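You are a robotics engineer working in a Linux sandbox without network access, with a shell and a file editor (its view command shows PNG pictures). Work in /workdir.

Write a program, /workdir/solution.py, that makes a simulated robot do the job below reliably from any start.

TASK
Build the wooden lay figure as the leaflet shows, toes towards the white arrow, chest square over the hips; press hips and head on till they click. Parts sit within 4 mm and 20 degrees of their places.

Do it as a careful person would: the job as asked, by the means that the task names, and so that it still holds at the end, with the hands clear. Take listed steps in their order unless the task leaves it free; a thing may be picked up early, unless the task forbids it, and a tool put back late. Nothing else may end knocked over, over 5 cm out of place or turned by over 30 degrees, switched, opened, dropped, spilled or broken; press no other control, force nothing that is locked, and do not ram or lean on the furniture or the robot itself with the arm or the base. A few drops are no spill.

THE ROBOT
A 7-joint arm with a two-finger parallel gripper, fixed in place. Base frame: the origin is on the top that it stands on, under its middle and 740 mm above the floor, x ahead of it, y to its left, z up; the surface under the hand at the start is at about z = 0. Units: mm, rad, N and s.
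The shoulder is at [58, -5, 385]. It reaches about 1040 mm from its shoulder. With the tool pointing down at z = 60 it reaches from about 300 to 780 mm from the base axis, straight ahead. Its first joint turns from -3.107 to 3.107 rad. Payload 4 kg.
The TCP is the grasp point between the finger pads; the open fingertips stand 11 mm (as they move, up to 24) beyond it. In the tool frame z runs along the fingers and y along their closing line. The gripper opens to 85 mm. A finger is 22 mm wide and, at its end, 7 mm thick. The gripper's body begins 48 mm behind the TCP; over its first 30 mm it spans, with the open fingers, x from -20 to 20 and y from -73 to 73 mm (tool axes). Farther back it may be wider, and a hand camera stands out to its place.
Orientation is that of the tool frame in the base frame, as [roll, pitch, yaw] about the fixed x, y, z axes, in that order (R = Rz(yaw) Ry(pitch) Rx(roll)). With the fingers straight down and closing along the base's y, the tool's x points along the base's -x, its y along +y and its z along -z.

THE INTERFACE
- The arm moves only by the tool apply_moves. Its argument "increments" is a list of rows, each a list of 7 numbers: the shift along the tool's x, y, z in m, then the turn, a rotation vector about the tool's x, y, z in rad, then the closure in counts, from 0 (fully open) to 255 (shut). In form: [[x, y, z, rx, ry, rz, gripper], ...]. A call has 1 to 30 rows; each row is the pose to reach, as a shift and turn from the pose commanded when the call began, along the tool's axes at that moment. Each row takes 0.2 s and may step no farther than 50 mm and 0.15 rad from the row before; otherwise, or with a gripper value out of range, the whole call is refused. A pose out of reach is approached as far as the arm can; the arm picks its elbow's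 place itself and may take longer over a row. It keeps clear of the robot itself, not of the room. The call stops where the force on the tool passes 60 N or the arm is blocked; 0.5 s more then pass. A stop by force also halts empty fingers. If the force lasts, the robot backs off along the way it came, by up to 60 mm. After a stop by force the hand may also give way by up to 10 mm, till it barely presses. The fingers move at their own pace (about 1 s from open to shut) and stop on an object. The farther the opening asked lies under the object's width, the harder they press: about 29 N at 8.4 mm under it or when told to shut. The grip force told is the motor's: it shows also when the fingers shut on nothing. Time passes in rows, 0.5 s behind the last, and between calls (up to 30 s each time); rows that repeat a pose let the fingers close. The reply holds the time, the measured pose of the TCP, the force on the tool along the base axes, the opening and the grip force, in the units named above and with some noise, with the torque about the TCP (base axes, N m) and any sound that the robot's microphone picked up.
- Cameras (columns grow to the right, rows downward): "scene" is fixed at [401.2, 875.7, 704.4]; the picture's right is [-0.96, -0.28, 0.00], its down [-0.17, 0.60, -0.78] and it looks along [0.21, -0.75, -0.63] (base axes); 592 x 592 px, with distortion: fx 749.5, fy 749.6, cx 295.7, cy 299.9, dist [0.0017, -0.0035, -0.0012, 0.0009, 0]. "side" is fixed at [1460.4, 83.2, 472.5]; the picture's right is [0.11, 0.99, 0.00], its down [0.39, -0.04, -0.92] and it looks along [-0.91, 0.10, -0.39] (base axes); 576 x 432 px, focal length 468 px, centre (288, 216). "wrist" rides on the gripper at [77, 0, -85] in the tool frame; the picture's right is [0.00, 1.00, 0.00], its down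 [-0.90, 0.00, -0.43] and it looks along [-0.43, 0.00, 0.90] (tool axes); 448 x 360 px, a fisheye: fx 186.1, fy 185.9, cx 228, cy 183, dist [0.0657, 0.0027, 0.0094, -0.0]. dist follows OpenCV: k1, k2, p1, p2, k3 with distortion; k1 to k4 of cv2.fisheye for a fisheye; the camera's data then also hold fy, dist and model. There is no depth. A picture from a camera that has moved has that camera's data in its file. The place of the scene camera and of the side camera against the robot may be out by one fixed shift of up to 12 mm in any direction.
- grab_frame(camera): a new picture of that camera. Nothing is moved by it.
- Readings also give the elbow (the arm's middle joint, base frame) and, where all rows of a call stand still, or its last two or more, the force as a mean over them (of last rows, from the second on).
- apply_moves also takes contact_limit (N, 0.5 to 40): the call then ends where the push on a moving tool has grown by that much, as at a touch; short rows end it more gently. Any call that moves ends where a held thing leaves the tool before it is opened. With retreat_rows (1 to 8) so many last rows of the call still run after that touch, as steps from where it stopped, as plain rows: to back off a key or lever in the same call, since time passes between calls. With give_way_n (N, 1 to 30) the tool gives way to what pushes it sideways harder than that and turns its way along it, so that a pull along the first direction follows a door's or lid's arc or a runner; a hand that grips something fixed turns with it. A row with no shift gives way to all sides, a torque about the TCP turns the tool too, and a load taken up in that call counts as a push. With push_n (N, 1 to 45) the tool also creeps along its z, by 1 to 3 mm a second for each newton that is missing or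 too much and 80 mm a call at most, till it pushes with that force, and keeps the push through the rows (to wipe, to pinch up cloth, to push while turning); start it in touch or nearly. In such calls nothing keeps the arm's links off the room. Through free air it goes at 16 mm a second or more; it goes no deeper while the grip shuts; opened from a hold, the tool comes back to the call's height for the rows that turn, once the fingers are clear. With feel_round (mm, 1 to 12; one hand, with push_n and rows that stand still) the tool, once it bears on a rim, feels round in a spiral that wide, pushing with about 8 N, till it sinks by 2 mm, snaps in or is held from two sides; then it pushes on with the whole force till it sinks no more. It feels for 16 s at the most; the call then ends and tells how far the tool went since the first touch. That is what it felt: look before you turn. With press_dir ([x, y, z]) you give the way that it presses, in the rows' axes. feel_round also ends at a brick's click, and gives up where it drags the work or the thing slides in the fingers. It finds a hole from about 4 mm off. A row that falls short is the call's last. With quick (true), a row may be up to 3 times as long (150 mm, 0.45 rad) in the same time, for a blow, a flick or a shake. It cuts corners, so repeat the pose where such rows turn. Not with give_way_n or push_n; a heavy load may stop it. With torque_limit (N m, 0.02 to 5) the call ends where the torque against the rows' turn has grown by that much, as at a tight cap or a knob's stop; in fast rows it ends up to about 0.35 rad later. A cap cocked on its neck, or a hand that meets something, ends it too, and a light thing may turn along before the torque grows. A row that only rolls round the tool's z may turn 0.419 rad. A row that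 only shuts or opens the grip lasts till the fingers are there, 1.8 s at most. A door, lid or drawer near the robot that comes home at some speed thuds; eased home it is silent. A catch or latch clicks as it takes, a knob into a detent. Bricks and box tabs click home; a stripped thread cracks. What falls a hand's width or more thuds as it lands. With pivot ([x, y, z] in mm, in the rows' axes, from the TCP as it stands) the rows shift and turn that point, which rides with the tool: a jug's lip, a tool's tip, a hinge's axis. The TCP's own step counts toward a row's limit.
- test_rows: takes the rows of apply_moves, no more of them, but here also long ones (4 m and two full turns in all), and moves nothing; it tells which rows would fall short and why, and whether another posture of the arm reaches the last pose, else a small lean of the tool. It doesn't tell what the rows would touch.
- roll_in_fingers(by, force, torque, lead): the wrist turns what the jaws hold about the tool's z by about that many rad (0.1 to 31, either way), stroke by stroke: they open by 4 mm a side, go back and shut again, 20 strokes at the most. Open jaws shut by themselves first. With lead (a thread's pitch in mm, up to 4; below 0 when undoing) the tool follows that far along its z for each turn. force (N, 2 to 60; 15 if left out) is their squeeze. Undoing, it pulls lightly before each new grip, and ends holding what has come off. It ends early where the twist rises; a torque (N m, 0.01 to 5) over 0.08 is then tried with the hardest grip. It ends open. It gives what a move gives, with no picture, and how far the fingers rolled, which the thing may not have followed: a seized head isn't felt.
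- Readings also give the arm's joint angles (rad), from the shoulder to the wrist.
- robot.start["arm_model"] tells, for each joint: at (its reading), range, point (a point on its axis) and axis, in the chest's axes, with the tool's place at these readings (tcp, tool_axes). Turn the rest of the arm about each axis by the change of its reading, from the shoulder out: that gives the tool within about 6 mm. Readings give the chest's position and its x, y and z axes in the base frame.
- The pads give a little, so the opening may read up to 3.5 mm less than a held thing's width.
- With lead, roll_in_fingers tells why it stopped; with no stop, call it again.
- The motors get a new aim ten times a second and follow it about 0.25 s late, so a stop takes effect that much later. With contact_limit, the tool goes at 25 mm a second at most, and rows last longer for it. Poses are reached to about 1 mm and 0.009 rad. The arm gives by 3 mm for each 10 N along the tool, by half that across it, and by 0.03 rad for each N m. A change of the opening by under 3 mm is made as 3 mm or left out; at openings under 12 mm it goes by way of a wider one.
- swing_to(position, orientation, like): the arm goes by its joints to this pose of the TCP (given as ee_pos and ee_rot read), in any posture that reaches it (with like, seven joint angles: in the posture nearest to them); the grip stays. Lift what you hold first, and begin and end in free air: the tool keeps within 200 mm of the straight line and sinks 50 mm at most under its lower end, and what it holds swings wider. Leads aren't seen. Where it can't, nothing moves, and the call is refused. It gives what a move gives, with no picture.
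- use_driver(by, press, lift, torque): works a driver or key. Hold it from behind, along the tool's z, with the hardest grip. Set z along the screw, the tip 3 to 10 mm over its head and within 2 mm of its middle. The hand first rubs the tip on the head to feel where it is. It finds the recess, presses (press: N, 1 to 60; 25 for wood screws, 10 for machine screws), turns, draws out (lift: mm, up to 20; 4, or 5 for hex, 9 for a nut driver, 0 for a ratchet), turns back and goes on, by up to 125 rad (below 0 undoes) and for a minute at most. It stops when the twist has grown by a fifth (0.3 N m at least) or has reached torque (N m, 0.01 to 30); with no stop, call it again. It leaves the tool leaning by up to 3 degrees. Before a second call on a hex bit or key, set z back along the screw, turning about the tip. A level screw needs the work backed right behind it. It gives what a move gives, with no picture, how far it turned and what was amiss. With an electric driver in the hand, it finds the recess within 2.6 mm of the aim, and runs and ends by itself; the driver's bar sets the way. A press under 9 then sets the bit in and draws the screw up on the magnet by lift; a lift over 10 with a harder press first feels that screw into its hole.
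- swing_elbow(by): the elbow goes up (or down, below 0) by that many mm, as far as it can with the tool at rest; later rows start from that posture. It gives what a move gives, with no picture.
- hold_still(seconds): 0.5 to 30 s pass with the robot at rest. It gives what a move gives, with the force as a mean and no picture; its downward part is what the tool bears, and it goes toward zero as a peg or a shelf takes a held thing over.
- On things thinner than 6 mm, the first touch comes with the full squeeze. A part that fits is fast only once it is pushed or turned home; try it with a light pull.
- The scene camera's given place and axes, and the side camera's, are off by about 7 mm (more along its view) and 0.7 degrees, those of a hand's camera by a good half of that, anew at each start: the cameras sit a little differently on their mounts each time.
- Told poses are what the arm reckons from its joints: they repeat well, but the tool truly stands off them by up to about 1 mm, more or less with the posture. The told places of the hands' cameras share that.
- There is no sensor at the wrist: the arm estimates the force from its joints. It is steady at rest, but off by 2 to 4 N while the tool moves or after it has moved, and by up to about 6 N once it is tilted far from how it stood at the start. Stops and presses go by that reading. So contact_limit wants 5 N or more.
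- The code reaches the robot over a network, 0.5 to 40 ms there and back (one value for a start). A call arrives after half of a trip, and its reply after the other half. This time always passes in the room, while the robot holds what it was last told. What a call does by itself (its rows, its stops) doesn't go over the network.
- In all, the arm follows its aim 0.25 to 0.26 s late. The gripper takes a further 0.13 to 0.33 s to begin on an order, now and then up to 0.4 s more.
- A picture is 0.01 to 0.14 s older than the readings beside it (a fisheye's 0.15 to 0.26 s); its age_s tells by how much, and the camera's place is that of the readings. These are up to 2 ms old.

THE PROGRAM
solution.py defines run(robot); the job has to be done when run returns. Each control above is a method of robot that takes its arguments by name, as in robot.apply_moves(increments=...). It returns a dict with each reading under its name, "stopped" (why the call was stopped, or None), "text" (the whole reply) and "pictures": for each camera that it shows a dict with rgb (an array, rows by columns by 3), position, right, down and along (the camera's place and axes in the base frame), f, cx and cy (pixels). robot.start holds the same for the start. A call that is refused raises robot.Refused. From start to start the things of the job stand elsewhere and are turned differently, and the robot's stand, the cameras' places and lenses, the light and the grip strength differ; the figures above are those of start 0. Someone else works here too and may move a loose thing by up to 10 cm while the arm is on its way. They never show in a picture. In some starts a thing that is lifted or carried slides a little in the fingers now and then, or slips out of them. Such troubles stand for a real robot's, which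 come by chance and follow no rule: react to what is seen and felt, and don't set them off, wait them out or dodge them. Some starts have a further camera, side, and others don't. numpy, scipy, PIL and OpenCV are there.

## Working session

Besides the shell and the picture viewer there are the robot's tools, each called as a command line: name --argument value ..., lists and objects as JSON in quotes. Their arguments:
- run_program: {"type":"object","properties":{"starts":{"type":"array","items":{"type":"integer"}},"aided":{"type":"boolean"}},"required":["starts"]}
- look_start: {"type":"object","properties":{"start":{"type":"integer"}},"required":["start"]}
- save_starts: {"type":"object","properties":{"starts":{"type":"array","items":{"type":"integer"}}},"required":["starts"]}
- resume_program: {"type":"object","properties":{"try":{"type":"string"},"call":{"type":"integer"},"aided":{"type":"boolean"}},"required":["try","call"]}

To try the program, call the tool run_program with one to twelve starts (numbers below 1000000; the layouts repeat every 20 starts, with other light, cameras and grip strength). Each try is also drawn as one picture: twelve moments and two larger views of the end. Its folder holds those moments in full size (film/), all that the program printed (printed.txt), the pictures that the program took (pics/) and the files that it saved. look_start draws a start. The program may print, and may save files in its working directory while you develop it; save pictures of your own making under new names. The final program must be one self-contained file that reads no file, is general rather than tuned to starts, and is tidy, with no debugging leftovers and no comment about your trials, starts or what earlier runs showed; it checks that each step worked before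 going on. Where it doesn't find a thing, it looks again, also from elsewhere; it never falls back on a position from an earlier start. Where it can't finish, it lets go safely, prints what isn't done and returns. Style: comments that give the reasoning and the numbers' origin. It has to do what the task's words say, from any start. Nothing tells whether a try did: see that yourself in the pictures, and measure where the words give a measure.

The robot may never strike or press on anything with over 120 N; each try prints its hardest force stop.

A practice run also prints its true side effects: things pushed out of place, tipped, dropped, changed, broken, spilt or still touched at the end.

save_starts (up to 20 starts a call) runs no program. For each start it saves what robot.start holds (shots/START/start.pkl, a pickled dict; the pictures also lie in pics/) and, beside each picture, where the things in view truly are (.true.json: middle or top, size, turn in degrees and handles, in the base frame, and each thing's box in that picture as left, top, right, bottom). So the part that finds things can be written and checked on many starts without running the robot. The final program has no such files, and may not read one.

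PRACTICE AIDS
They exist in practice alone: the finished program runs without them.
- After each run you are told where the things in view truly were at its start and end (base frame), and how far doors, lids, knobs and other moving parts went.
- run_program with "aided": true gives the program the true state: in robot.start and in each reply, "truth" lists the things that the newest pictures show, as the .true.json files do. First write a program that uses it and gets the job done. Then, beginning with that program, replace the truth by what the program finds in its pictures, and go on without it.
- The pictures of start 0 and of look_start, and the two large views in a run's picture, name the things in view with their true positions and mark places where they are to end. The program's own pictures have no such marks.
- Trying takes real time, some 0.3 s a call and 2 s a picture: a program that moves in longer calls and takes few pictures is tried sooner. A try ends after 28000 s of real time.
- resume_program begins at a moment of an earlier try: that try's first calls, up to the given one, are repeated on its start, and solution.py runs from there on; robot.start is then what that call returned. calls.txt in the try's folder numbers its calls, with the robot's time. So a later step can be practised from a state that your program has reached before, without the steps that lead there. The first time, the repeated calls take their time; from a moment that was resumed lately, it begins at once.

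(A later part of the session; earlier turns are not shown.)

```bash
cd /workdir; wc -l src/*; ls w; cat w/mk.sh w/bld.sh; cat w/exp1.py
```

```text
    93 src/a_head.py
   123 src/b_kin.py
   216 src/d_shape.py
   277 src/e_view.py
    76 src/f_room.py
   235 src/g_drive.py
   104 src/h_find.py
   186 src/i_parts.py
   314 src/j_plan.py
   104 src/k_survey.py
   133 src/l_figure.py
   542 src/m_job.py
  2403 total
a.png
b.png
ba0.py
bench
bench.py
bld.sh
cal14.pkl
core.py
dbg.py
det.py
dev_hook.py
e1.py
e2.py
e3.py
e4.py
e5.py
ed.py
exp1.py
exp2.py
exp3.py
explore2.py
explore3.py
geo.py
ld.py
lg.py
m0.png
m1.png
m2.png
m3.png
mk.sh
mont.py
notes.txt
o1.txt
o2.txt
parts0.pkl
parts1.pkl
parts22.pkl
parts24.pkl
parts27.pkl
parts30.pkl
parts32.pkl
parts39.pkl
pl.py
rect.py
sb.png
sb.py
sh_arm.png
sh_ball.png
sh_chest.png
sh_head.png
sh_hips.png
shapes1.pkl
shp.py
shp1.py
shp2.py
sim.py
sm.py
t1.py
t10.py
t11.py
t12.py
t13.py
t2.py
t3.py
t4.py
t5.py
t6.py
t7.py
t8.py
t9.py
tr.py
tru.py
viz.py
why.py
cd /workdir; sh w/bld.sh; cat w/core.py w/dev_hook.py w/${1:-exp1}.py > solution.py; python -m py_compile solution.py
cd /workdir; cat src/[a-z]_*.py > w/core.py
RESUME=None
def run(robot):
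    t=time.time()
    if RESUME:
        robot=Rec(robot,RESUME[1]); job=undump('/workdir/runs/%s/ck%d.pkl'%RESUME); job.driver.reading=robot.start
    else:
        robot=Rec(robot); job=Job(robot)
    try:
        fails=0
        for i in range(60):
            step=job.next_step()
            if not step: note('END'); break
            if job.figure: job.watch.survey.views=[]; dump(job,'ck%d.pkl'%robot.n)
            try: step()
            except Trouble as e:
                note('TROUBLE',e); fails+=1; job.unrest+=.1
                if fails>9 or robot.n>1500: break
    except Exception: traceback.print_exc()
    finally:
        dump(dict(job=job,log=robot.log,views=ALLVIEWS),'log.pkl'); print(round(time.time()-t),round(robot.t))
```

```bash
cd /workdir; cat src/a_head.py src/b_kin.py src/d_shape.py
```

```text
import copy
import functools
import re
from dataclasses import dataclass

import cv2
import numpy as np
from numpy.linalg import inv
from scipy import ndimage
from scipy.spatial import ConvexHull, cKDTree
from scipy.spatial.transform import Rotation

X, Y, Z = np.eye(3)


# --------------------------------------------------------------------------
# Poses are 4 x 4 matrices, in mm and rad.
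# --------------------------------------------------------------------------

def unit(v):
    v = np.asarray(v, float)
    return v / np.maximum(np.linalg.norm(v, axis=-1, keepdims=True), 1e-12)


def frame(rotation=None, position=(0, 0, 0)):
    T = np.eye(4)
    if rotation is not None:
        T[:3, :3] = rotation
    T[:3, 3] = position
    return T


def shift(v):
    return frame(None, v)


def turn(rotvec, about=(0, 0, 0)):
    R = cv2.Rodrigues(np.asarray(rotvec, float))[0]
    return frame(R, np.asarray(about, float) - R @ about)


def axes(y, z, position=(0, 0, 0)):
    """The frame with this z axis whose y axis comes nearest to y."""
    z = unit(z)
    x = unit(np.cross(y, z))
    return frame(np.column_stack([x, np.cross(z, x), z]), position)


def apply(T, points):
    return np.asarray(points, float) @ T[:3, :3].T + T[:3, 3]


def rotvec(T):
    return Rotation.from_matrix(T[..., :3, :3]).as_rotvec()


def angle(a, b):
    return np.arccos(np.clip(np.sum(unit(a) * unit(b), axis=-1), -1, 1))


def heading(yaw):
    return np.array([np.cos(yaw), np.sin(yaw), 0.0])


def between(A, B, share):
    """The pose that lies this share of the straight way from A to B."""
    D = inv(A) @ B
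    return A @ shift(share * D[:3, 3]) @ turn(share * rotvec(D))


def grid(*ranges):
    return np.stack(np.meshgrid(*ranges, indexing="ij"), -1).reshape(-1, len(ranges)).astype(float)


def span(low, high, step):
    return np.linspace(low, high, max(2, int(np.ceil((high - low) / step)) + 1))


def box_points(low, high, step):
    """Points on the faces of an upright box."""
    points = grid(*[span(a, b, step) for a, b in zip(low, high)])
    return points[(np.isclose(points, low) | np.isclose(points, high)).any(1)]


def thin(points, step):
    """One of the points from each cube of this size."""
    return points[np.unique(np.round(points / step) @ [1, 4096, 4096 ** 2], return_index=True)[1]]


class Trouble(Exception):
    """A step did not work out; the message says which."""


# --------------------------------------------------------------------------
# The arm: its joints, and the room that it and the hand take up
# --------------------------------------------------------------------------

class Kinematics:
    """Forward and inverse kinematics from robot.start["arm_model"], for many postures at once."""

    def __init__(self, start):
        model = start["arm_model"]
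        chest = frame(np.array(start["chest axes"], float).T, start["chest position"])
        self.at = np.array(model["at"], float)
        self.low, self.high = np.array(model["range"], float).T
        self.points = apply(chest, model["point"])
        self.axes = unit(np.array(model["axis"], float) @ chest[:3, :3].T)
        self.cross = np.array([np.cross(np.eye(3), a) for a in self.axes])
        tool = Rotation.from_matrix(np.array(model["tool_axes"], float).T).as_matrix()
        self.tool = chest @ frame(tool, model["tcp"])
        self.upper = np.linalg.norm(self.points[3] - self.points[1])
        self.fore = np.linalg.norm(self.points[5] - self.points[3])
        self.wrist = np.linalg.norm(self.tool[:3, 3] - self.points[5])

    def forward(self, q):
        """Tool poses, joint points and joint axes."""
        d = np.atleast_2d(q) - self.at
        R, t = np.tile(np.eye(3), (len(d), 1, 1)), np.zeros((len(d), 3))
        points, along = np.zeros((2, len(d), 7, 3))
        for i, K in enumerate(self.cross):
            points[:, i], along[:, i] = R @ self.points[i] + t, R @ self.axes[i]
            R = R @ (np.eye(3) + np.sin(d[:, i, None, None]) * K + (1 - np.cos(d[:, i, None, None])) * (K @ K))
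            t = points[:, i] - R @ self.points[i]
        T = np.tile(np.eye(4), (len(d), 1, 1))
        T[:, :3, :3], T[:, :3, 3] = R @ self.tool[:3, :3], R @ self.tool[:3, 3] + t
        return T, points, along

    def solve(self, goals, q, steps=12, margin=0.08):
        """Damped least squares from the postures q; gives the postures, and which of them arrived."""
        q = np.array(np.atleast_2d(q), float)
        goals = np.broadcast_to(goals, (len(q), 4, 4))
        lever = 200.0  # mm that count as much as one rad
        for step in range(steps + 1):
            T, points, along = self.forward(q)
            miss = np.hstack([goals[:, :3, 3] - T[:, :3, 3],
                              lever * rotvec(goals[:, :3, :3] @ T[:, :3, :3].transpose(0, 2, 1))])
            arrived = np.linalg.norm(miss, axis=1) < 1.0
            if step == steps or arrived.all():
                return q, arrived
            J = np.concatenate([np.cross(along, T[:, None, :3, 3] - points), lever * along], 2)
            move = (J @ np.linalg.solve(J.transpose(0, 2, 1) @ J + 100 * np.eye(6), miss[..., None]))[..., 0]
            move /= np.maximum(1, np.abs(move).max(1, keepdims=True) / 0.4)
            q = np.clip(q + move, self.low + margin, self.high - margin)

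    def postures(self, goal):
        """Elbow-up postures for a tool pose: five leans of the elbow, the wrist folded either way."""
        reach = goal[:3, 3] - self.wrist * goal[:3, 2] - self.points[1]
        fold = (reach @ reach - self.upper ** 2 - self.fore ** 2) / (2 * self.upper * self.fore)
        if abs(fold) > 0.995:
            return np.zeros((0, 7))
        bend, bearing = np.arccos(fold), np.arctan2(reach[1], reach[0])
        lift = angle(reach, Z) - np.arctan2(self.fore * np.sin(bend), self.upper + self.fore * fold)
        seeds = np.array([[bearing + 0.6 * lean * np.sin(bend), max(lift, 0.1), lean, bend, 0, 0, 0]
                          for lean in (0, -0.5, 0.5, -1.1, 1.1)])
        # The last three joints are z-y-z angles of the tool against the stretched-out wrist.
        rest = self.forward(seeds)[0][:, :3, :3].transpose(0, 2, 1) @ goal[:3, :3]
        b = np.arccos(np.clip(rest[:, 2, 2], -1, 1))
        a, c = np.arctan2(rest[:, 1, 2], rest[:, 0, 2]), np.arctan2(rest[:, 2, 1], -rest[:, 2, 0])
        seeds = np.vstack([seeds, seeds])
        seeds[:, 4:] = np.vstack([np.column_stack([-a, -b, -c]), np.column_stack([np.pi - a, b, np.pi - c])])
        seeds = (seeds + np.pi) % (2 * np.pi) - np.pi
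        q, arrived = self.solve(goal, np.clip(seeds, self.low + 0.1, self.high - 0.1))
        return q[arrived]

    def strain(self, q):
        """How awkward postures are: near a joint's end, the elbow stretched or leaning, the wrist folded backwards."""
        room = np.minimum(q - self.low, self.high - q)
        ends = (np.maximum(0, 1 - room / [0.5, 0.3, 0.5, 0.55, 0.6, 0.3, 0.6]) ** 2).sum(-1)
        return 2 * ends + 0.25 * np.abs(q[..., 2]) + 0.4 * np.abs(q[..., 4]) * (q[..., 5] < 0)


def finger_tip(width):
    """How far the fingertips stand beyond the TCP: they swing on 57 mm links, from 11 (open) to 24 mm."""
    return np.sqrt(57.15 ** 2 - (width / 2 - 4.9) ** 2) - 32.8


def finger_boxes(width, links):
    """Both fingers at this opening, with these boxes for the palm and links of one side."""
    h, tip = width / 2, finger_tip(width)
    half = [([-11, h, tip - 20], [11, h + 7.5, tip]),
            ([-11, h, tip - 38], [11, h + 13, tip - 20]),
            ([-14, h, tip - 52], [14, h + 26, tip - 38]), *links]
    return np.array(half + [([a[0], -b[1], a[2]], [b[0], -a[1], b[2]]) for a, b in half], float)


@functools.lru_cache(maxsize=None)
def hand_boxes(width):
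    """The room that the hand takes at this opening, as boxes (low and high corner) in the tool frame."""
    outer = width / 2 + 31
    links = [([-20, 0, -105], [20, max(outer, 60), -48]), ([-20, width / 4, -48], [20, outer, finger_tip(width) - 48])]
    body = [([-41, -41, -175], [41, 41, -74]),  # the gripper's housing and the wrist
            ([-60, -20, -112], [-35, 20, -64]),  # a box opposite the camera
            ([35, -17, -120], [100, 17, -80]),  # the camera on its bracket
            ([35, -47, -185], [80, 47, -135])]  # the arm's own camera housing
    return np.concatenate([finger_boxes(width, links), body])


@functools.lru_cache(maxsize=None)
def sight_boxes(width):
    """What of the hand stands in its camera's way; it is slimmer than the room that is kept for it."""
    outer = width / 2 + 31
    return finger_boxes(width, [([-16, 0, -105], [16, max(outer, 60), -54]),
                                ([-20, 0.42 * width - 1, -54], [20, outer, finger_tip(width) - 48])])


def box_gap(points, boxes):
    """Distance of each point from the nearest box, negative inside."""
    out = np.abs(points[..., None, :] - boxes.mean(1)) - (boxes[:, 1] - boxes[:, 0]) / 2
    return (np.linalg.norm(np.maximum(out, 0), axis=-1) + np.minimum(out.max(-1), 0)).min(-1)


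def segment_gap(points, a, b):
    along = np.clip((points - a) @ (b - a) / ((b - a) @ (b - a)), 0, 1)
    return np.linalg.norm(points - a - along[:, None] * (b - a), axis=1)


# --------------------------------------------------------------------------
# Shapes of the things
# --------------------------------------------------------------------------

WOODS = ("light", "dark")


class Loft:
    """A solid through cross-sections along its own z axis.

    Each section is (z, half-width in x[, half-width in y[, middle in y]]); power 2 makes it
    an ellipse, a high power a rectangle.
    """

    def __init__(self, colour, sections, power=2.0, place=np.eye(4), sides=32):
        self.colour, self.power, self.place = colour, power, place
        self.sections = np.array([(list(s) + [s[1], 0][len(s) - 2:]) for s in sections], float)
        ends = self.sections[[0, -1]] * [1, 0.001, 0.001, 1]
        z, rx, ry, middle = np.vstack([ends[0], self.sections, ends[1]]).T[..., None]
        t = np.arange(sides) * 2 * np.pi / sides
        size = (np.abs(np.cos(t)) ** power + np.abs(np.sin(t)) ** power) ** (1 / power)
        mesh = np.stack([rx * np.cos(t) / size, ry * np.sin(t) / size + middle, z + 0 * t], -1)
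        self.mesh = mesh = apply(place, mesh)
        self.middle = (mesh.min((0, 1)) + mesh.max((0, 1))) / 2
        self.radius = np.linalg.norm(mesh - self.middle, axis=2).max()
        onward = np.roll(mesh, -1, 1)
        self.normals = unit(np.cross(onward[1:] - mesh[:-1], mesh[1:] - onward[:-1]))
        self.middles = (mesh[1:] + onward[:-1]) / 2
        # Every edge of the mesh, with the two faces that meet in it.
        index = np.arange(mesh.shape[0] * sides).reshape(-1, sides)
        self.edges = np.vstack([
            np.stack([index[1:-1], np.roll(index[1:-1], -1, 1), index[:-2], index[1:-1]], -1).reshape(-1, 4),
            np.stack([index[:-1], index[1:], np.roll(index[:-1], 1, 1), index[:-1]], -1).reshape(-1, 4)])

    def inside(self, points):
        x, y, z = np.moveaxis(apply(inv(self.place), points), -1, 0)
        heights = self.sections[:, 0]
        rx, ry, middle = (np.interp(z, heights, column) for column in self.sections.T[1:])
        hit = (z > heights[0]) & (z < heights[-1]) & (np.abs(x) < rx) & (np.abs(y - middle) < ry)
        hit[hit] = np.abs(x / rx)[hit] ** self.power + np.abs((y - middle) / ry)[hit] ** self.power < 1
        return hit

    def hides(self, eye, points, colours):
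        """Whether the solid stands before the points; or behind those of its own wood, where no edge shows."""
        rays = unit(points - eye)
        nearest = rays @ (self.middle - eye)
        close = np.linalg.norm(eye + nearest[:, None] * rays - self.middle, axis=1) < self.radius
        hit = np.zeros(len(points), bool)
        if close.any():
            same = np.logical_and(self.colour in WOODS, np.asarray(colours) == self.colour)
            farthest = np.where(same, np.inf, np.linalg.norm(points - eye, axis=1) - 1.5)[close, None]
            depth = nearest[close, None] + span(-self.radius, self.radius, max(2.5, self.radius / 30))
            hit[close] = (self.inside(eye + depth[..., None] * rays[close, None]) & (depth > 0) & (depth < farthest)).any(1)
        return hit

    def outline(self, eye, step):
        """Points of the outline as seen from eye, about step rad apart, with their outward normals."""
        normals, corners = self.normals.reshape(-1, 3), self.mesh.reshape(-1, 3)
        facing = np.sum(normals * (eye - self.middles.reshape(-1, 3)), 1) > 0
        a, b, left, right = self.edges[facing[self.edges[:, 2]] != facing[self.edges[:, 3]]].T
        length = np.concatenate([[0], np.cumsum(angle(corners[a] - eye, corners[b] - eye))])
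        along = np.interp(np.arange(step / 2, length[-1], step), length, np.arange(len(length)))
        i = along.astype(int)
        edge = corners[b[i]] - corners[a[i]]
        points = corners[a[i]] + (along - i)[:, None] * edge
        out = unit(np.cross(edge, points - eye))
        return points, out * np.sign(np.sum(out * (normals[left[i]] + normals[right[i]]), 1))[:, None]

    def surface(self, step):
        """Points all over the solid, about step mm apart."""
        mesh = self.mesh
        for axis in (0, 1):
            mesh = np.moveaxis(np.concatenate([mesh, mesh[:, :1]], 1) if axis else mesh, axis, 0)
            mesh = np.concatenate([np.linspace(a, b, int(np.linalg.norm(b - a, axis=-1).max() / step * 2) + 2)
                                   for a, b in zip(mesh, mesh[1:])])
        return thin(mesh.reshape(-1, 3), step)


class Shape:
    """A rigid thing made of lofts; holes are (mouth, outward direction), marks are flat painted lofts."""

    def __init__(self, lofts, holes=(), marks=(), step=2.0):
        self.lofts, self.holes, self.marks = lofts, holes, marks
        self.points = np.vstack([loft.surface(step) for loft in lofts])
        self.tree = cKDTree(self.points)
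        corners = np.vstack([loft.mesh.reshape(-1, 3) for loft in lofts])
        # Boxes round slices of about 20 mm stand in for the shape where it is carried.
        slices = [piece for points in (loft.surface(step) for loft in lofts)
                  for piece in np.array_split(points[np.argsort(points[:, 2])], int(np.ptp(points[:, 2]) / 20) + 1)]
        self.boxes = np.array([[piece.min(0), piece.max(0)] for piece in slices])
        self.hull = corners[ConvexHull(corners).vertices]
        self.middle = (corners.min(0) + corners.max(0)) / 2
        self.half = corners.max(0) - self.middle
        self.radius = np.linalg.norm(corners - self.middle, axis=1).max()

    def inside(self, points):
        return np.any([loft.inside(points) for loft in self.lofts], 0)

    def hides(self, eye, points, colours):
        return np.any([loft.hides(eye, points, colours) for loft in self.lofts], 0)

    def outline(self, eye, step):
        """The edges that show from eye, about step rad apart: points, outward normals, and each point's colour."""
        found = []
        for loft in [*self.lofts, *self.marks]:
            points, normals = loft.outline(eye, step)
            free = ~self.hides(eye, points + 0.8 * normals, loft.colour)
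            found.append((points[free], normals[free], np.full(free.sum(), loft.colour)))
        return [np.concatenate(column) for column in zip(*found)]


def block(colour, low, high):
    half, middle = np.subtract(high, low) / 2, np.add(high, low) / 2
    return Loft(colour, [(-half[2], *half[:2]), (half[2], *half[:2])], 200, shift(middle), sides=8)


def rod(low, high, x=0.0, y=0.0):
    return Loft("steel", [(low, 1.2), (low + 1, 1.8), (high - 1, 1.8), (high, 1.2)], place=shift([x, y, 0]), sides=12)


# All sizes were measured on calibrated close-ups. A part's frame is the one that it has in the
# standing figure: z up along its bore or pin, the toes towards -y, the origin where it seats.
BORE = 2.4                          # radius of the holes
LEG_X, SHOULDER_X = 12.4, 21.0      # from the figure's middle to a leg rod and to a shoulder hole
LIMB_X = 17.6                       # from an arm's pin out to its limb
BOARD_TOP, DISC_TOP, ROD_TOP = 9.0, 25.0, 150.0
DISC_RADIUS = 50.0                  # of the disc's flat top
BOARD_HALF = np.array([320.0, 135.0])
FORWARD, OUTWARD = axes(Z, -Y), axes(Z, X)
SHAPES = {
    "shin": Shape([Loft("light", [(0, 7.2), (6, 7.4), (17.3, 6.2), (33.7, 8.3), (41, 9.1), (62, 7.2)]),
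                   Loft("light", [(7, 7.5, 5.9, 5.9), (29.5, 7.2, 2.4, 2.4)], 10, FORWARD)],
                  [(62 * Z, Z), (0 * Z, -Z)]),
    "thigh": Shape([Loft("dark", [(0, 5.8), (5, 7.7)]),
                    Loft("light", [(5, 7.7), (9.4, 8), (22, 9.1), (39.5, 11), (49.8, 10.4), (56, 7.9)])],
                   [(56 * Z, Z)]),
    "hips": Shape([Loft("light", [(0, 22.7, 13.7), (4.5, 26, 15.7), (14.6, 25.9, 15.6), (27.7, 19.2, 11.1)], 2.6),
                   rod(27, 102)], [(x * X, -Z) for x in (-LEG_X, LEG_X)]),
    "ball": Shape([Loft("dark", [(0, 9), (2.1, 10.9), (4.7, 12.5), (8, 13.3), (11.3, 12.5), (13.9, 10.9), (16, 9)])],
                  [(16 * Z, Z), (0 * Z, -Z)]),
    "chest": Shape([Loft("light", [(0, 18.3, 11.4), (13.3, 23.1, 13.9), (32.6, 28.2, 17), (44.9, 29, 17.5),
                                   (50, 28.5, 17.2)], 2.6)],
                   [(x * X + 50 * Z, Z) for x in (-SHOULDER_X, 0, SHOULDER_X)] + [(0 * Z, -Z)]),
    "arm": Shape([Loft("light", [(-94.1, 2.2), (-88.3, 5.4), (-79.4, 5.5), (-73.3, 4.3), (-52.9, 6.1), (-46.2, 5.4),
                                 (-13, 7.3), (0, 6.1)], place=shift(LIMB_X * X)),
                  Loft("dark", [(-5.3, 5.8, 4.5, 5.5), (-4.1, 6.8, 5.5, 5.5), (16, 6.8, 5.5, 5.5), (21.5, 5.3, 3.4, 3.2)],
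                       8, OUTWARD),
                  rod(-22, 0.5)]),
    "head": Shape([Loft("light", [(0, 5.8), (6.2, 6.7), (8.3, 5.7), (10.6, 7), (15.1, 10.7), (22.9, 13.3), (27.9, 14),
                                  (34.1, 13.3), (40.7, 8.9), (43, 3.5)])], [(0 * Z, -Z)]),
    # The stand, the board and the leaflet have their origins on the table.
    "stand": Shape([Loft("black", [(BOARD_TOP, 55), (21.2, 55), (DISC_TOP, DISC_RADIUS)], sides=96),
                    rod(DISC_TOP - 1, ROD_TOP, -LEG_X), rod(DISC_TOP - 1, ROD_TOP, LEG_X)],
                   marks=[Loft("white", [(35.3, 12.8, 0.15), (48.5, 0.1, 0.15)], 200, shift(DISC_TOP * Z) @ FORWARD, 8)],
                   step=2.5),
    "board": Shape([block("grey", [*-BOARD_HALF, BOARD_TOP - 1], [*BOARD_HALF, BOARD_TOP])], step=50),
    # On the board: a T-shaped holder and the pins on which the parts may be kept.
    "holder": Shape([block("light", [240, 41, BOARD_TOP], [260, 59, 87]), block("light", [220, 40, 87], [280, 60, 109])],
                    step=4),
    "pins": Shape([rod(BOARD_TOP, BOARD_TOP + height, x, y) for x, y, height in
                   [(-250, 60, 22), (-140, -60, 22), (150, 70, 22), (140, -60, 22),
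                    (-140 - LEG_X, 60, 8), (-140 + LEG_X, 60, 8), (250, -70, 8)]]),
    # A wedge; its origin is the middle of its front edge.
    "leaflet": Shape([Loft("white", [(0, 210, 96, 96), (265, 210, 2, 141)], 200, sides=8)], step=12),
}
PARTS = {"shin": 2, "thigh": 2, "hips": 1, "ball": 1, "chest": 1, "arm": 2, "head": 1}
ROUND = ("thigh", "ball", "head")  # turned on a lathe: alike all round
# Hips and chest have no front or back, and the ball has no top.
TWINS = {"hips": [np.eye(4), turn(np.pi * Z)], "chest": [np.eye(4), turn(np.pi * Z)],
         "ball": [np.eye(4), turn(np.pi * X, 8 * Z)]}
# The directions in a part that can point down when it is at rest.
RESTS = {"shin": [(0, 0, -1), (1, 0, -0.03), (-1, 0, -0.03)], "thigh": [(0, 0, -1), (0, -1, -0.09), (0, 0, 1)],
         "hips": [(0, 1, 0.15), (0, 0, -1)], "ball": [(0, 0, -1), (0, -1, 0)],
         "chest": [(0, 0, -1), (0, 1, -0.17), (0, 0, 1)], "arm": [(0, 1, -0.02), (0, -1, -0.02)],
         "head": [(0, -1, -0.25), (0, 0, -1)]}


def mouth(kind):
    """The point of a part that goes in first: the tip of an arm's pin, or the lower end of a bore."""
    return -22 * Z if kind == "arm" else 0 * Z


def spins(kind):
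    """The turns of a round part about its axis, in steps of 15 degrees."""
    return [turn(Z * yaw) for yaw in np.arange(24 if kind in ROUND else 1) * np.pi / 12]


def alike(kind):
    """The turns that leave a part looking the same."""
    return [spin @ twin for spin in spins(kind) for twin in TWINS.get(kind, [np.eye(4)])]


def nearest_alike(kind, pose, model):
    """Of the poses that put a part just where this pose does, the one most like the model."""
    poses = [pose @ twin for twin in TWINS.get(kind, [np.eye(4)])]
    if kind in ROUND:
        poses = [axes(model[:3, 1], T[:3, 2], T[:3, 3]) for T in poses]
    return max(poses, key=lambda T: np.sum(T[:3, :3] * model[:3, :3]))


def grounded(kind, pose):
    """The pose shifted so that the part touches a level top at z = 0, its middle over the origin."""
    shape = SHAPES[kind]
    return shift(-np.append(apply(pose, shape.middle)[:2], apply(pose, shape.hull)[:, 2].min())) @ pose


def rest_poses(kind):
    """The ways in which a part may rest on a level top."""
    return [grounded(kind, axes(Y if down[1] == 0 else X, -np.array(down, float)).T) for down in RESTS[kind]]


def safe_rests(kind):
    """The ways to set a part down: the ball would roll off its side, and nothing is better off upside down."""
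    return [rest for rest in rest_poses(kind) if rest[2, 2] > (0.9 if kind == "ball" else -0.9)]
```

```bash
cd /workdir; cat src/j_plan.py
```

```text
# --------------------------------------------------------------------------
# Choosing a grasp that serves both for taking a part up and for setting it down
# --------------------------------------------------------------------------

ALL_ROUND = [heading(yaw) for yaw in np.arange(24) * np.pi / 12]


def level_pinches(kind):
    """The pinches with a level closing line that a lying part offers: its two outermost points face each other."""
    hull, lying = SHAPES[kind].hull, rest_poses(kind)[0]
    for closing in np.array(ALL_ROUND) @ lying[:3, :3]:
        a, b = hull[np.argmax(hull @ closing)], hull[np.argmin(hull @ closing)]
        if angle(a - b, closing) < 0.3:  # well inside the friction cone of rubber on wood
            yield (a + b) / 2, [closing], (a - b) @ closing, 0.6


# Where a part can be pinched: (middle between the pads, closing lines, width, cost).
PINCHES = {
    "shin": [(41 * Z, ALL_ROUND, 18.2, 0), (31 * Z, [Z, -Z], 62.0, 0.6)],
    "thigh": [(41 * Z, ALL_ROUND, 22.0, 0), (28 * Z, [Z, -Z], 56.0, 0.6)],
    "hips": [(9 * Z, [X, -X], 52.2, 0), (9 * Z, [Y, -Y], 31.4, 0),
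             ([14, 0, 14], [Z, -Z], 28.0, 0.6), ([-14, 0, 14], [Z, -Z], 28.0, 0.6)],
    "ball": [(8 * Z, ALL_ROUND, 26.6, 0), (8 * Z, [Z, -Z], 16.0, 0.3)],
    "chest": [(40 * Z, [Y, -Y], 34.6, 0), (40 * Z, [X, -X], 57.8, 0.5), (25 * Z, [Z, -Z], 50.0, 0.6)],
    "arm": [([8.8, 0, 4], [X, -X], 28.4, 0), ([5, 0, 5.5], [Y, -Y], 13.8, 0), ([0, 0, -5.5], [Z, -Z], 33.0, 0.8),
            *[([LIMB_X, 0, z], ALL_ROUND, width, cost) for z, width, cost in
              ((-13, 14.4, 0.3), (-33, 12.6, 0.3), (-53, 12.0, 0.3), (-83, 11.0, 0.9))]],
    "head": [(28 * Z, ALL_ROUND, 27.8, 0), *level_pinches("head")],
}
# Where on the pad the pinch lies: (back from the tip, off the pad's middle, cost). Near an edge it holds worse.
PADS = [(depth, side, deep + 0.05 * abs(side)) for depth, deep in ((11, 0), (7.5, 0.15), (5, 0.45), (3.5, 0.9))
        for side in (0, -3.5, 3.5, -7, 7)] + [(2.5, -8.5, 2.0), (2.5, 8.5, 2.0)]
BACK_OFF = 45.0  # mm behind a grasp from which the hand comes in along its fingers
HOVER = 40.0     # mm over a part's way in at which the swings begin and end
LET_GO = 7.0     # mm by which the fingers open to let go
SQUEEZE = 9.0    # mm under a part's width at which they press their hardest


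class Place:
    """Where a part is to go: the poses that will do, and how far it slides down into them.

    drop is how far above its seat the part may be let go, where the fingers have no room lower down,
    and hover how far above it the swing ends.
    """

    def __init__(self, poses, depth=0.0, drop=0.0):
        self.poses, self.depth, self.drop, self.hover = poses, depth, drop, depth + HOVER


@dataclass
class Pick:
    """How to take a part: the tool's pose in the part's frame before and after the fingers shut, and
    the posture at BACK_OFF behind it."""
    cost: float
    reach: np.ndarray
    grasp: np.ndarray
    width: float
    opening: float
    posture: np.ndarray


@dataclass
class Put:
    """How to set a part down: which of the place's poses it gets, and the posture in which it hovers."""
    cost: float
    place: Place
    index: int
    drop: float
    posture: np.ndarray


@dataclass
class Plan:
    cost: float
    part: Body
    lift: float
    pick: Pick
    put: Put


@functools.lru_cache(maxsize=None)
def grasp_table(kind):
    """Tool poses in the part's frame, with their widths and costs: a row for each way in, a column for each pad."""
    pinches = [(axes(closing, np.cross(closing, Z if abs(closing[2]) < 1 else X), middle) @ turn(Y * lean), width, cost)
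               for middle, closings, width, cost in PINCHES[kind]
               for closing in closings for lean in np.arange(48) * np.pi / 24]
    poses = np.array([[pose @ shift([side, 0, depth - finger_tip(width)]) for depth, side, _ in PADS]
                      for pose, width, _ in pinches])
    widths, costs = np.array([pinch[1:] for pinch in pinches]).T
    return poses, widths, costs[:, None] + np.array(PADS)[:, 2]


def askew(kind, pose, skew):
    """The grasp table's poses turned by skew about the upright line through each pinch.

    Fingers that shut from there swivel a lying part into line. That gives the hand new ways
    in where the part is far off or hemmed in.
    """
    grasps, widths, _ = grasp_table(kind)
    depth = PADS[0][0] - finger_tip(widths)
    pinches = grasps[:, 0, :3, 3] - depth[:, None] * grasps[:, 0, :3, 2]
    return np.array([turn(skew * pose[2, :3], pinch) for pinch in pinches])[:, None] @ grasps if skew else grasps


def swept(width):
    """The room that the hand takes while it comes in or backs off along its fingers."""
    return hand_boxes(width) - [[0, 0, BACK_OFF], [0, 0, 0]]


def tight(gap):
    """The cost of passing something at this distance; 1.5 mm is what pictures and arm may be off together."""
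    return np.where(gap > 1.5, 3 / np.clip(gap, 1.5, 6) - 0.5, np.inf)


def parking(room, part, rests):
    """The rest poses, turned all round, at the four roomiest spots of the board within easy reach (540 mm)."""
    spots = apply(room.board.pose, grid(span(-270, 270, 20), span(-85, 85, 20), [BOARD_TOP]))
    free = cKDTree(room.points([part, "rim"])[:, :2]).query(spots[:, :2])[0] - part.shape.radius
    worth = np.where(free > 10, np.minimum(free, 70) - 0.2 * np.abs(np.linalg.norm(spots, axis=1) - 540), -np.inf)
    rests = [rest @ twin for rest in rests for twin in TWINS.get(part.kind, [np.eye(4)])]
    poses = []
    for _ in range(4):
        if worth.max() > -np.inf:
            spot = spots[worth.argmax()]
            worth[np.linalg.norm(spots - spot, axis=1) < 90] = -np.inf
            poses += [shift(spot) @ turn(Z * yaw) @ rest for yaw in np.arange(12) * np.pi / 6 for rest in rests]
    return np.array(poses).reshape(-1, 4, 4)


class Planner:
    """Searches for the grasps that bring a part to one of some places; it keeps what it has worked out.

    After a failure, unrest adds a random cost to each way in and each goal, so that the next try is a different one.
    """

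    def __init__(self, driver, part, places, unrest=0.0, without=()):
        self.driver, self.room, self.kin, self.part, self.unrest = driver, driver.room, driver.kin, part, unrest
        self.grasps, self.widths, costs = grasp_table(part.kind)
        self.costs = costs + unrest * driver.random.random((len(costs), 1))
        if places[0].depth:
            # A camera that looks across the bore has to judge the way in by distance, its weakest sense.
            sight = unit((self.grasps[:, 0] @ MOUNT)[:, :3, 3] - mouth(part.kind))
            self.costs += 1.2 * np.maximum(0, 0.6 - sight[:, 2:])
        self.goals = [(place, index) for place in places for index in range(len(place.poses))]
        self.poses = np.concatenate([place.poses for place in places])
        self.whim = unrest * driver.random.random(len(self.poses))
        self.onward = self.rough_cost(self.poses @ self.grasps[:, None, 0])
        self.own, self.points = thin(part.shape.points, 3.0), self.room.points([part, *without])
        self.near = self.room.around(self.points, self.poses[:, :3, 3])
        self.known = {}

    def rough_cost(self, tools):
        """A quick rating of tool poses: upright is best; infinite where the arm or the table plainly rules them out."""
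        reach = np.linalg.norm(tools[..., :3, 3] - self.kin.wrist * tools[..., :3, 2] - self.kin.points[1], axis=-1)
        stretch = reach / (self.kin.upper + self.kin.fore)
        up = tools[..., 2, :]
        cost = 0.35 * np.arccos(np.clip(-up[..., 2], -1, 1)) ** 2 + 2 * np.abs(up[..., 1]) + 8 * np.maximum(stretch - 0.9, 0)
        lowest = np.minimum(up @ [-60, 0, -64, 1], up @ [100, 0, -80, 1])  # the corners of the hand's box and camera
        possible = (stretch > 0.3) & (stretch < 0.985) & (up[..., 2] < 0.05) & (np.abs(up[..., 1]) < 0.45) & (lowest > 0)
        return np.where(possible, cost, np.inf)

    def floor_cost(self, tools, width):
        return 0.4 * tight(self.room.floor_gaps(tools, hand_boxes(width)) + 0.4)

    def posture_for(self, way):
        """(cost, posture): the easiest posture from which the arm can follow this way of tool poses."""
        postures = self.kin.postures(way[0])
        for q in postures[np.argsort(self.driver.effort(postures) + 2 * self.kin.strain(postures))][:4]:
            followed = self.driver.track(q, way)
            if followed is not None and self.room.arm_gap(followed, self.points) > 12:
                return self.kin.strain(followed).max(), q
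        return np.inf, None

    def room_to_take(self, pose, reach, grasp, width, lift, near):
        """(cost, opening) for coming in over the part at this pose and lifting it."""
        best, tool = (np.inf, None), pose @ reach
        swivel = np.linalg.norm(rotvec(inv(reach) @ grasp))
        if swivel > 0.01 and self.room.gap(tool @ inv(grasp), self.part.shape.boxes, near, 2) < 0:
            return best
        for spare in (6.0, 4.0, 2.5):
            # Askew, the part takes more room between the 22 mm wide pads.
            opening = min(width + 2 * spare + 26 * swivel, 85)
            boxes = swept(opening)
            if best[0] > tight(spare + 1):
                gap = min(self.room.gap(reach, boxes, self.own, 6) + 1, self.room.gap(tool, boxes, near, 6),
                          3 * self.room.floor_gap(tool, boxes))
                best = min(best, (tight(gap), opening), key=lambda choice: choice[0])
        rising = [shift(Z * height) @ tool for height in span(0, lift, 10)]
        return best if best[1] and self.room.gap(rising, hand_boxes(width), near, 2, 1.5) > 1.5 else (np.inf, None)

    def room_to_put(self, tool, width, place):
        """(cost, drop) for bringing the part down to its place and letting go of it."""
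        best, boxes = (np.inf, None), swept(width + LET_GO)
        for drop in np.arange(0, place.drop + 0.1, 2.0):
            raised = shift(Z * drop) @ tool
            if best[0] > 0.08 * drop:
                cost = 0.08 * drop + tight(self.room.gap(raised, boxes, self.near, 6)) + self.floor_cost(raised, width)[0]
                above = [shift(Z * height) @ tool for height in span(drop, place.hover, 10)]
                if cost < best[0] and self.room.gap(above, hand_boxes(width), self.near, 2, 1.5) > 1.5:
                    best = (cost, drop)
        return best

    def once(self, method, tool, *more):
        """The method's answer for a tool pose, worked out once: turned parts give the same poses many times over."""
        key = (method.__name__, np.round(tool + 1e-4, 2).tobytes())
            self.known[key] = method(tool, *more)

    def blocked(self, tool, width, near):
        """Whether something is in the hand's way, wherever on the pads the pinch lies."""
        return self.room.gap(tool, swept(width + 5) + [[7, 0, 0], [-7, 0, -7.5]], near, 2) < 1.5

    def posture_to_put(self, tool, place, drop):
        high, low = (shift(Z * height) @ tool for height in (place.hover, drop))
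        return self.posture_for([high, low, low @ shift(-BACK_OFF * Z)])

    def open_goals(self, way):
        """The likeliest goals for a way in."""
        if way not in self.known:
            goals = [j for j in np.argsort(self.onward[way])[:12] if np.isfinite(self.onward[way, j])]
            tools = [shift(Z * self.goals[j][0].drop) @ self.poses[j] @ self.grasps[way, 0] for j in goals]
            self.known[way] = [j for j, tool in zip(goals, tools)
                               if not self.once(self.blocked, tool, self.widths[way], self.near)]
        return self.known[way]

    def put(self, grasp, width, budget=np.inf, goals=None):
        """The cheapest way under budget to set the part down from this grasp, or None.

        Goals that turn out to be beyond the arm are struck from the list.
        """
        best, tools = None, self.poses @ grasp
        rough = self.rough_cost(tools) + self.whim
        goals = list(np.argsort(rough)) if goals is None else goals
        for j in goals[:]:
            place, index = self.goals[j]
            room, drop = self.once(self.room_to_put, tools[j], width, place) if rough[j] < budget else (np.inf, None)
            if rough[j] + room < budget:
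                strain, posture = self.once(self.posture_to_put, tools[j], place, drop)
                if posture is None:
                    goals.remove(j)
                elif rough[j] + room + strain < budget:
                    best = Put(rough[j] + room + strain, place, index, drop, posture)
                    budget = best.cost - 0.05
        return best

    def direct(self, pose, lift=HOVER, budget=np.inf, patience=400, skew=0.0):
        """The cheapest way found under budget to bring the part from this pose to a place in one grasp, or None."""
        # First the ways in that the arm reaches at both ends; then the pads that stay off the table.
        reaches = askew(self.part.kind, pose, skew)
        first = self.costs + self.rough_cost(pose @ reaches[:, 0])[:, None]
        second = self.onward.min(1)
        first[first.min(1) + second >= budget] = np.inf
        for i in np.flatnonzero(np.isfinite(first[:, 0])):
            first[i] += self.floor_cost(pose @ reaches[i], self.widths[i])
        # Pads of one way in tend to fail together, so its later pads wait till other ways were tried.
        bound = first + second[:, None]
        order = np.argsort(bound + 0.12 * np.argsort(np.argsort(first, 1), 1), None)
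        near = self.room.around(self.points, apply(pose, [self.part.shape.middle]))
        best, shut = None, {}
        for i, pad in zip(*np.unravel_index(order[np.isfinite(bound.flat[order])], bound.shape)):
            if bound[i, pad] >= budget:
                continue
            reach, grasp, width = reaches[i, pad], self.grasps[i, pad], self.widths[i]
            if i not in shut:
                shut[i] = self.blocked(pose @ reaches[i, 0], width, near)
            if shut[i] or not self.open_goals(i):
                continue
            patience -= 1
            if patience < 0:
                break
            room, opening = self.room_to_take(pose, reach, grasp, width, lift, near)
            put = self.put(grasp, width, budget - first[i, pad] - room, self.open_goals(i)) if opening else None
            if put:
                tool = pose @ reach
                strain, posture = self.posture_for([tool @ shift(-BACK_OFF * Z), tool, shift(Z * lift) @ tool])
                pick, shut[i] = Pick(first[i, pad] + room + strain, reach, grasp, width, opening, posture), posture is None
                if pick.cost + put.cost < budget:
                    best = Plan(pick.cost + put.cost, self.part, lift, pick, put)
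                    budget, patience = best.cost - 0.05, min(patience, 60)
        return best

    def holds_good(self, plan):
        """Whether the hand still has room for the plan's grasp, now that things have been seen from close by."""
        near = self.room.around(self.points, [self.part.middle])
        pick = plan.pick
        room, opening = self.room_to_take(self.part.pose, pick.reach, pick.grasp, pick.width, plan.lift, near)
        pick.opening = opening or pick.opening
        return room < pick.cost + 0.7

    def detour(self, lift=HOVER, budget=np.inf, patience=24):
        """The first leg of the cheapest way found that sets the part down on the board for a new grasp, or None."""
        poses = parking(self.room, self.part, safe_rests(self.part.kind))
        there = self.costs[:, :1] + self.rough_cost(poses @ self.grasps[:, None, 0])
        first = (self.rough_cost(self.part.pose @ self.grasps[:, 0])[:, None] + there).min(0)
        bound = first + (there + self.onward.min(1)[:, None]).min(0)
        best, order = None, bound.copy()
        for _ in range(patience):
            if not np.isfinite(order).any():
                break
            k = order.argmin()
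            # Poses like one that was tried tend to fare alike, so they wait their turn.
            order += 0.3 * (np.sum(poses[:, :3, :3] * poses[k, :3, :3], (1, 2)) > 2.6) + 0.1 * (poses[:, 2, :3] @ poses[k, 2, :3] > 0.9)
            order[k] = np.inf
            second = self.direct(poses[k], budget=budget - first[k], patience=120)
            if second:
                leg = Planner(self.driver, self.part, [Place([poses[k]])], self.unrest)
                plan = leg.direct(self.part.pose, lift, budget - second.cost, 200)
                if plan:
                    plan.cost += second.cost
                    best, budget = plan, plan.cost - 0.25
        return best
```

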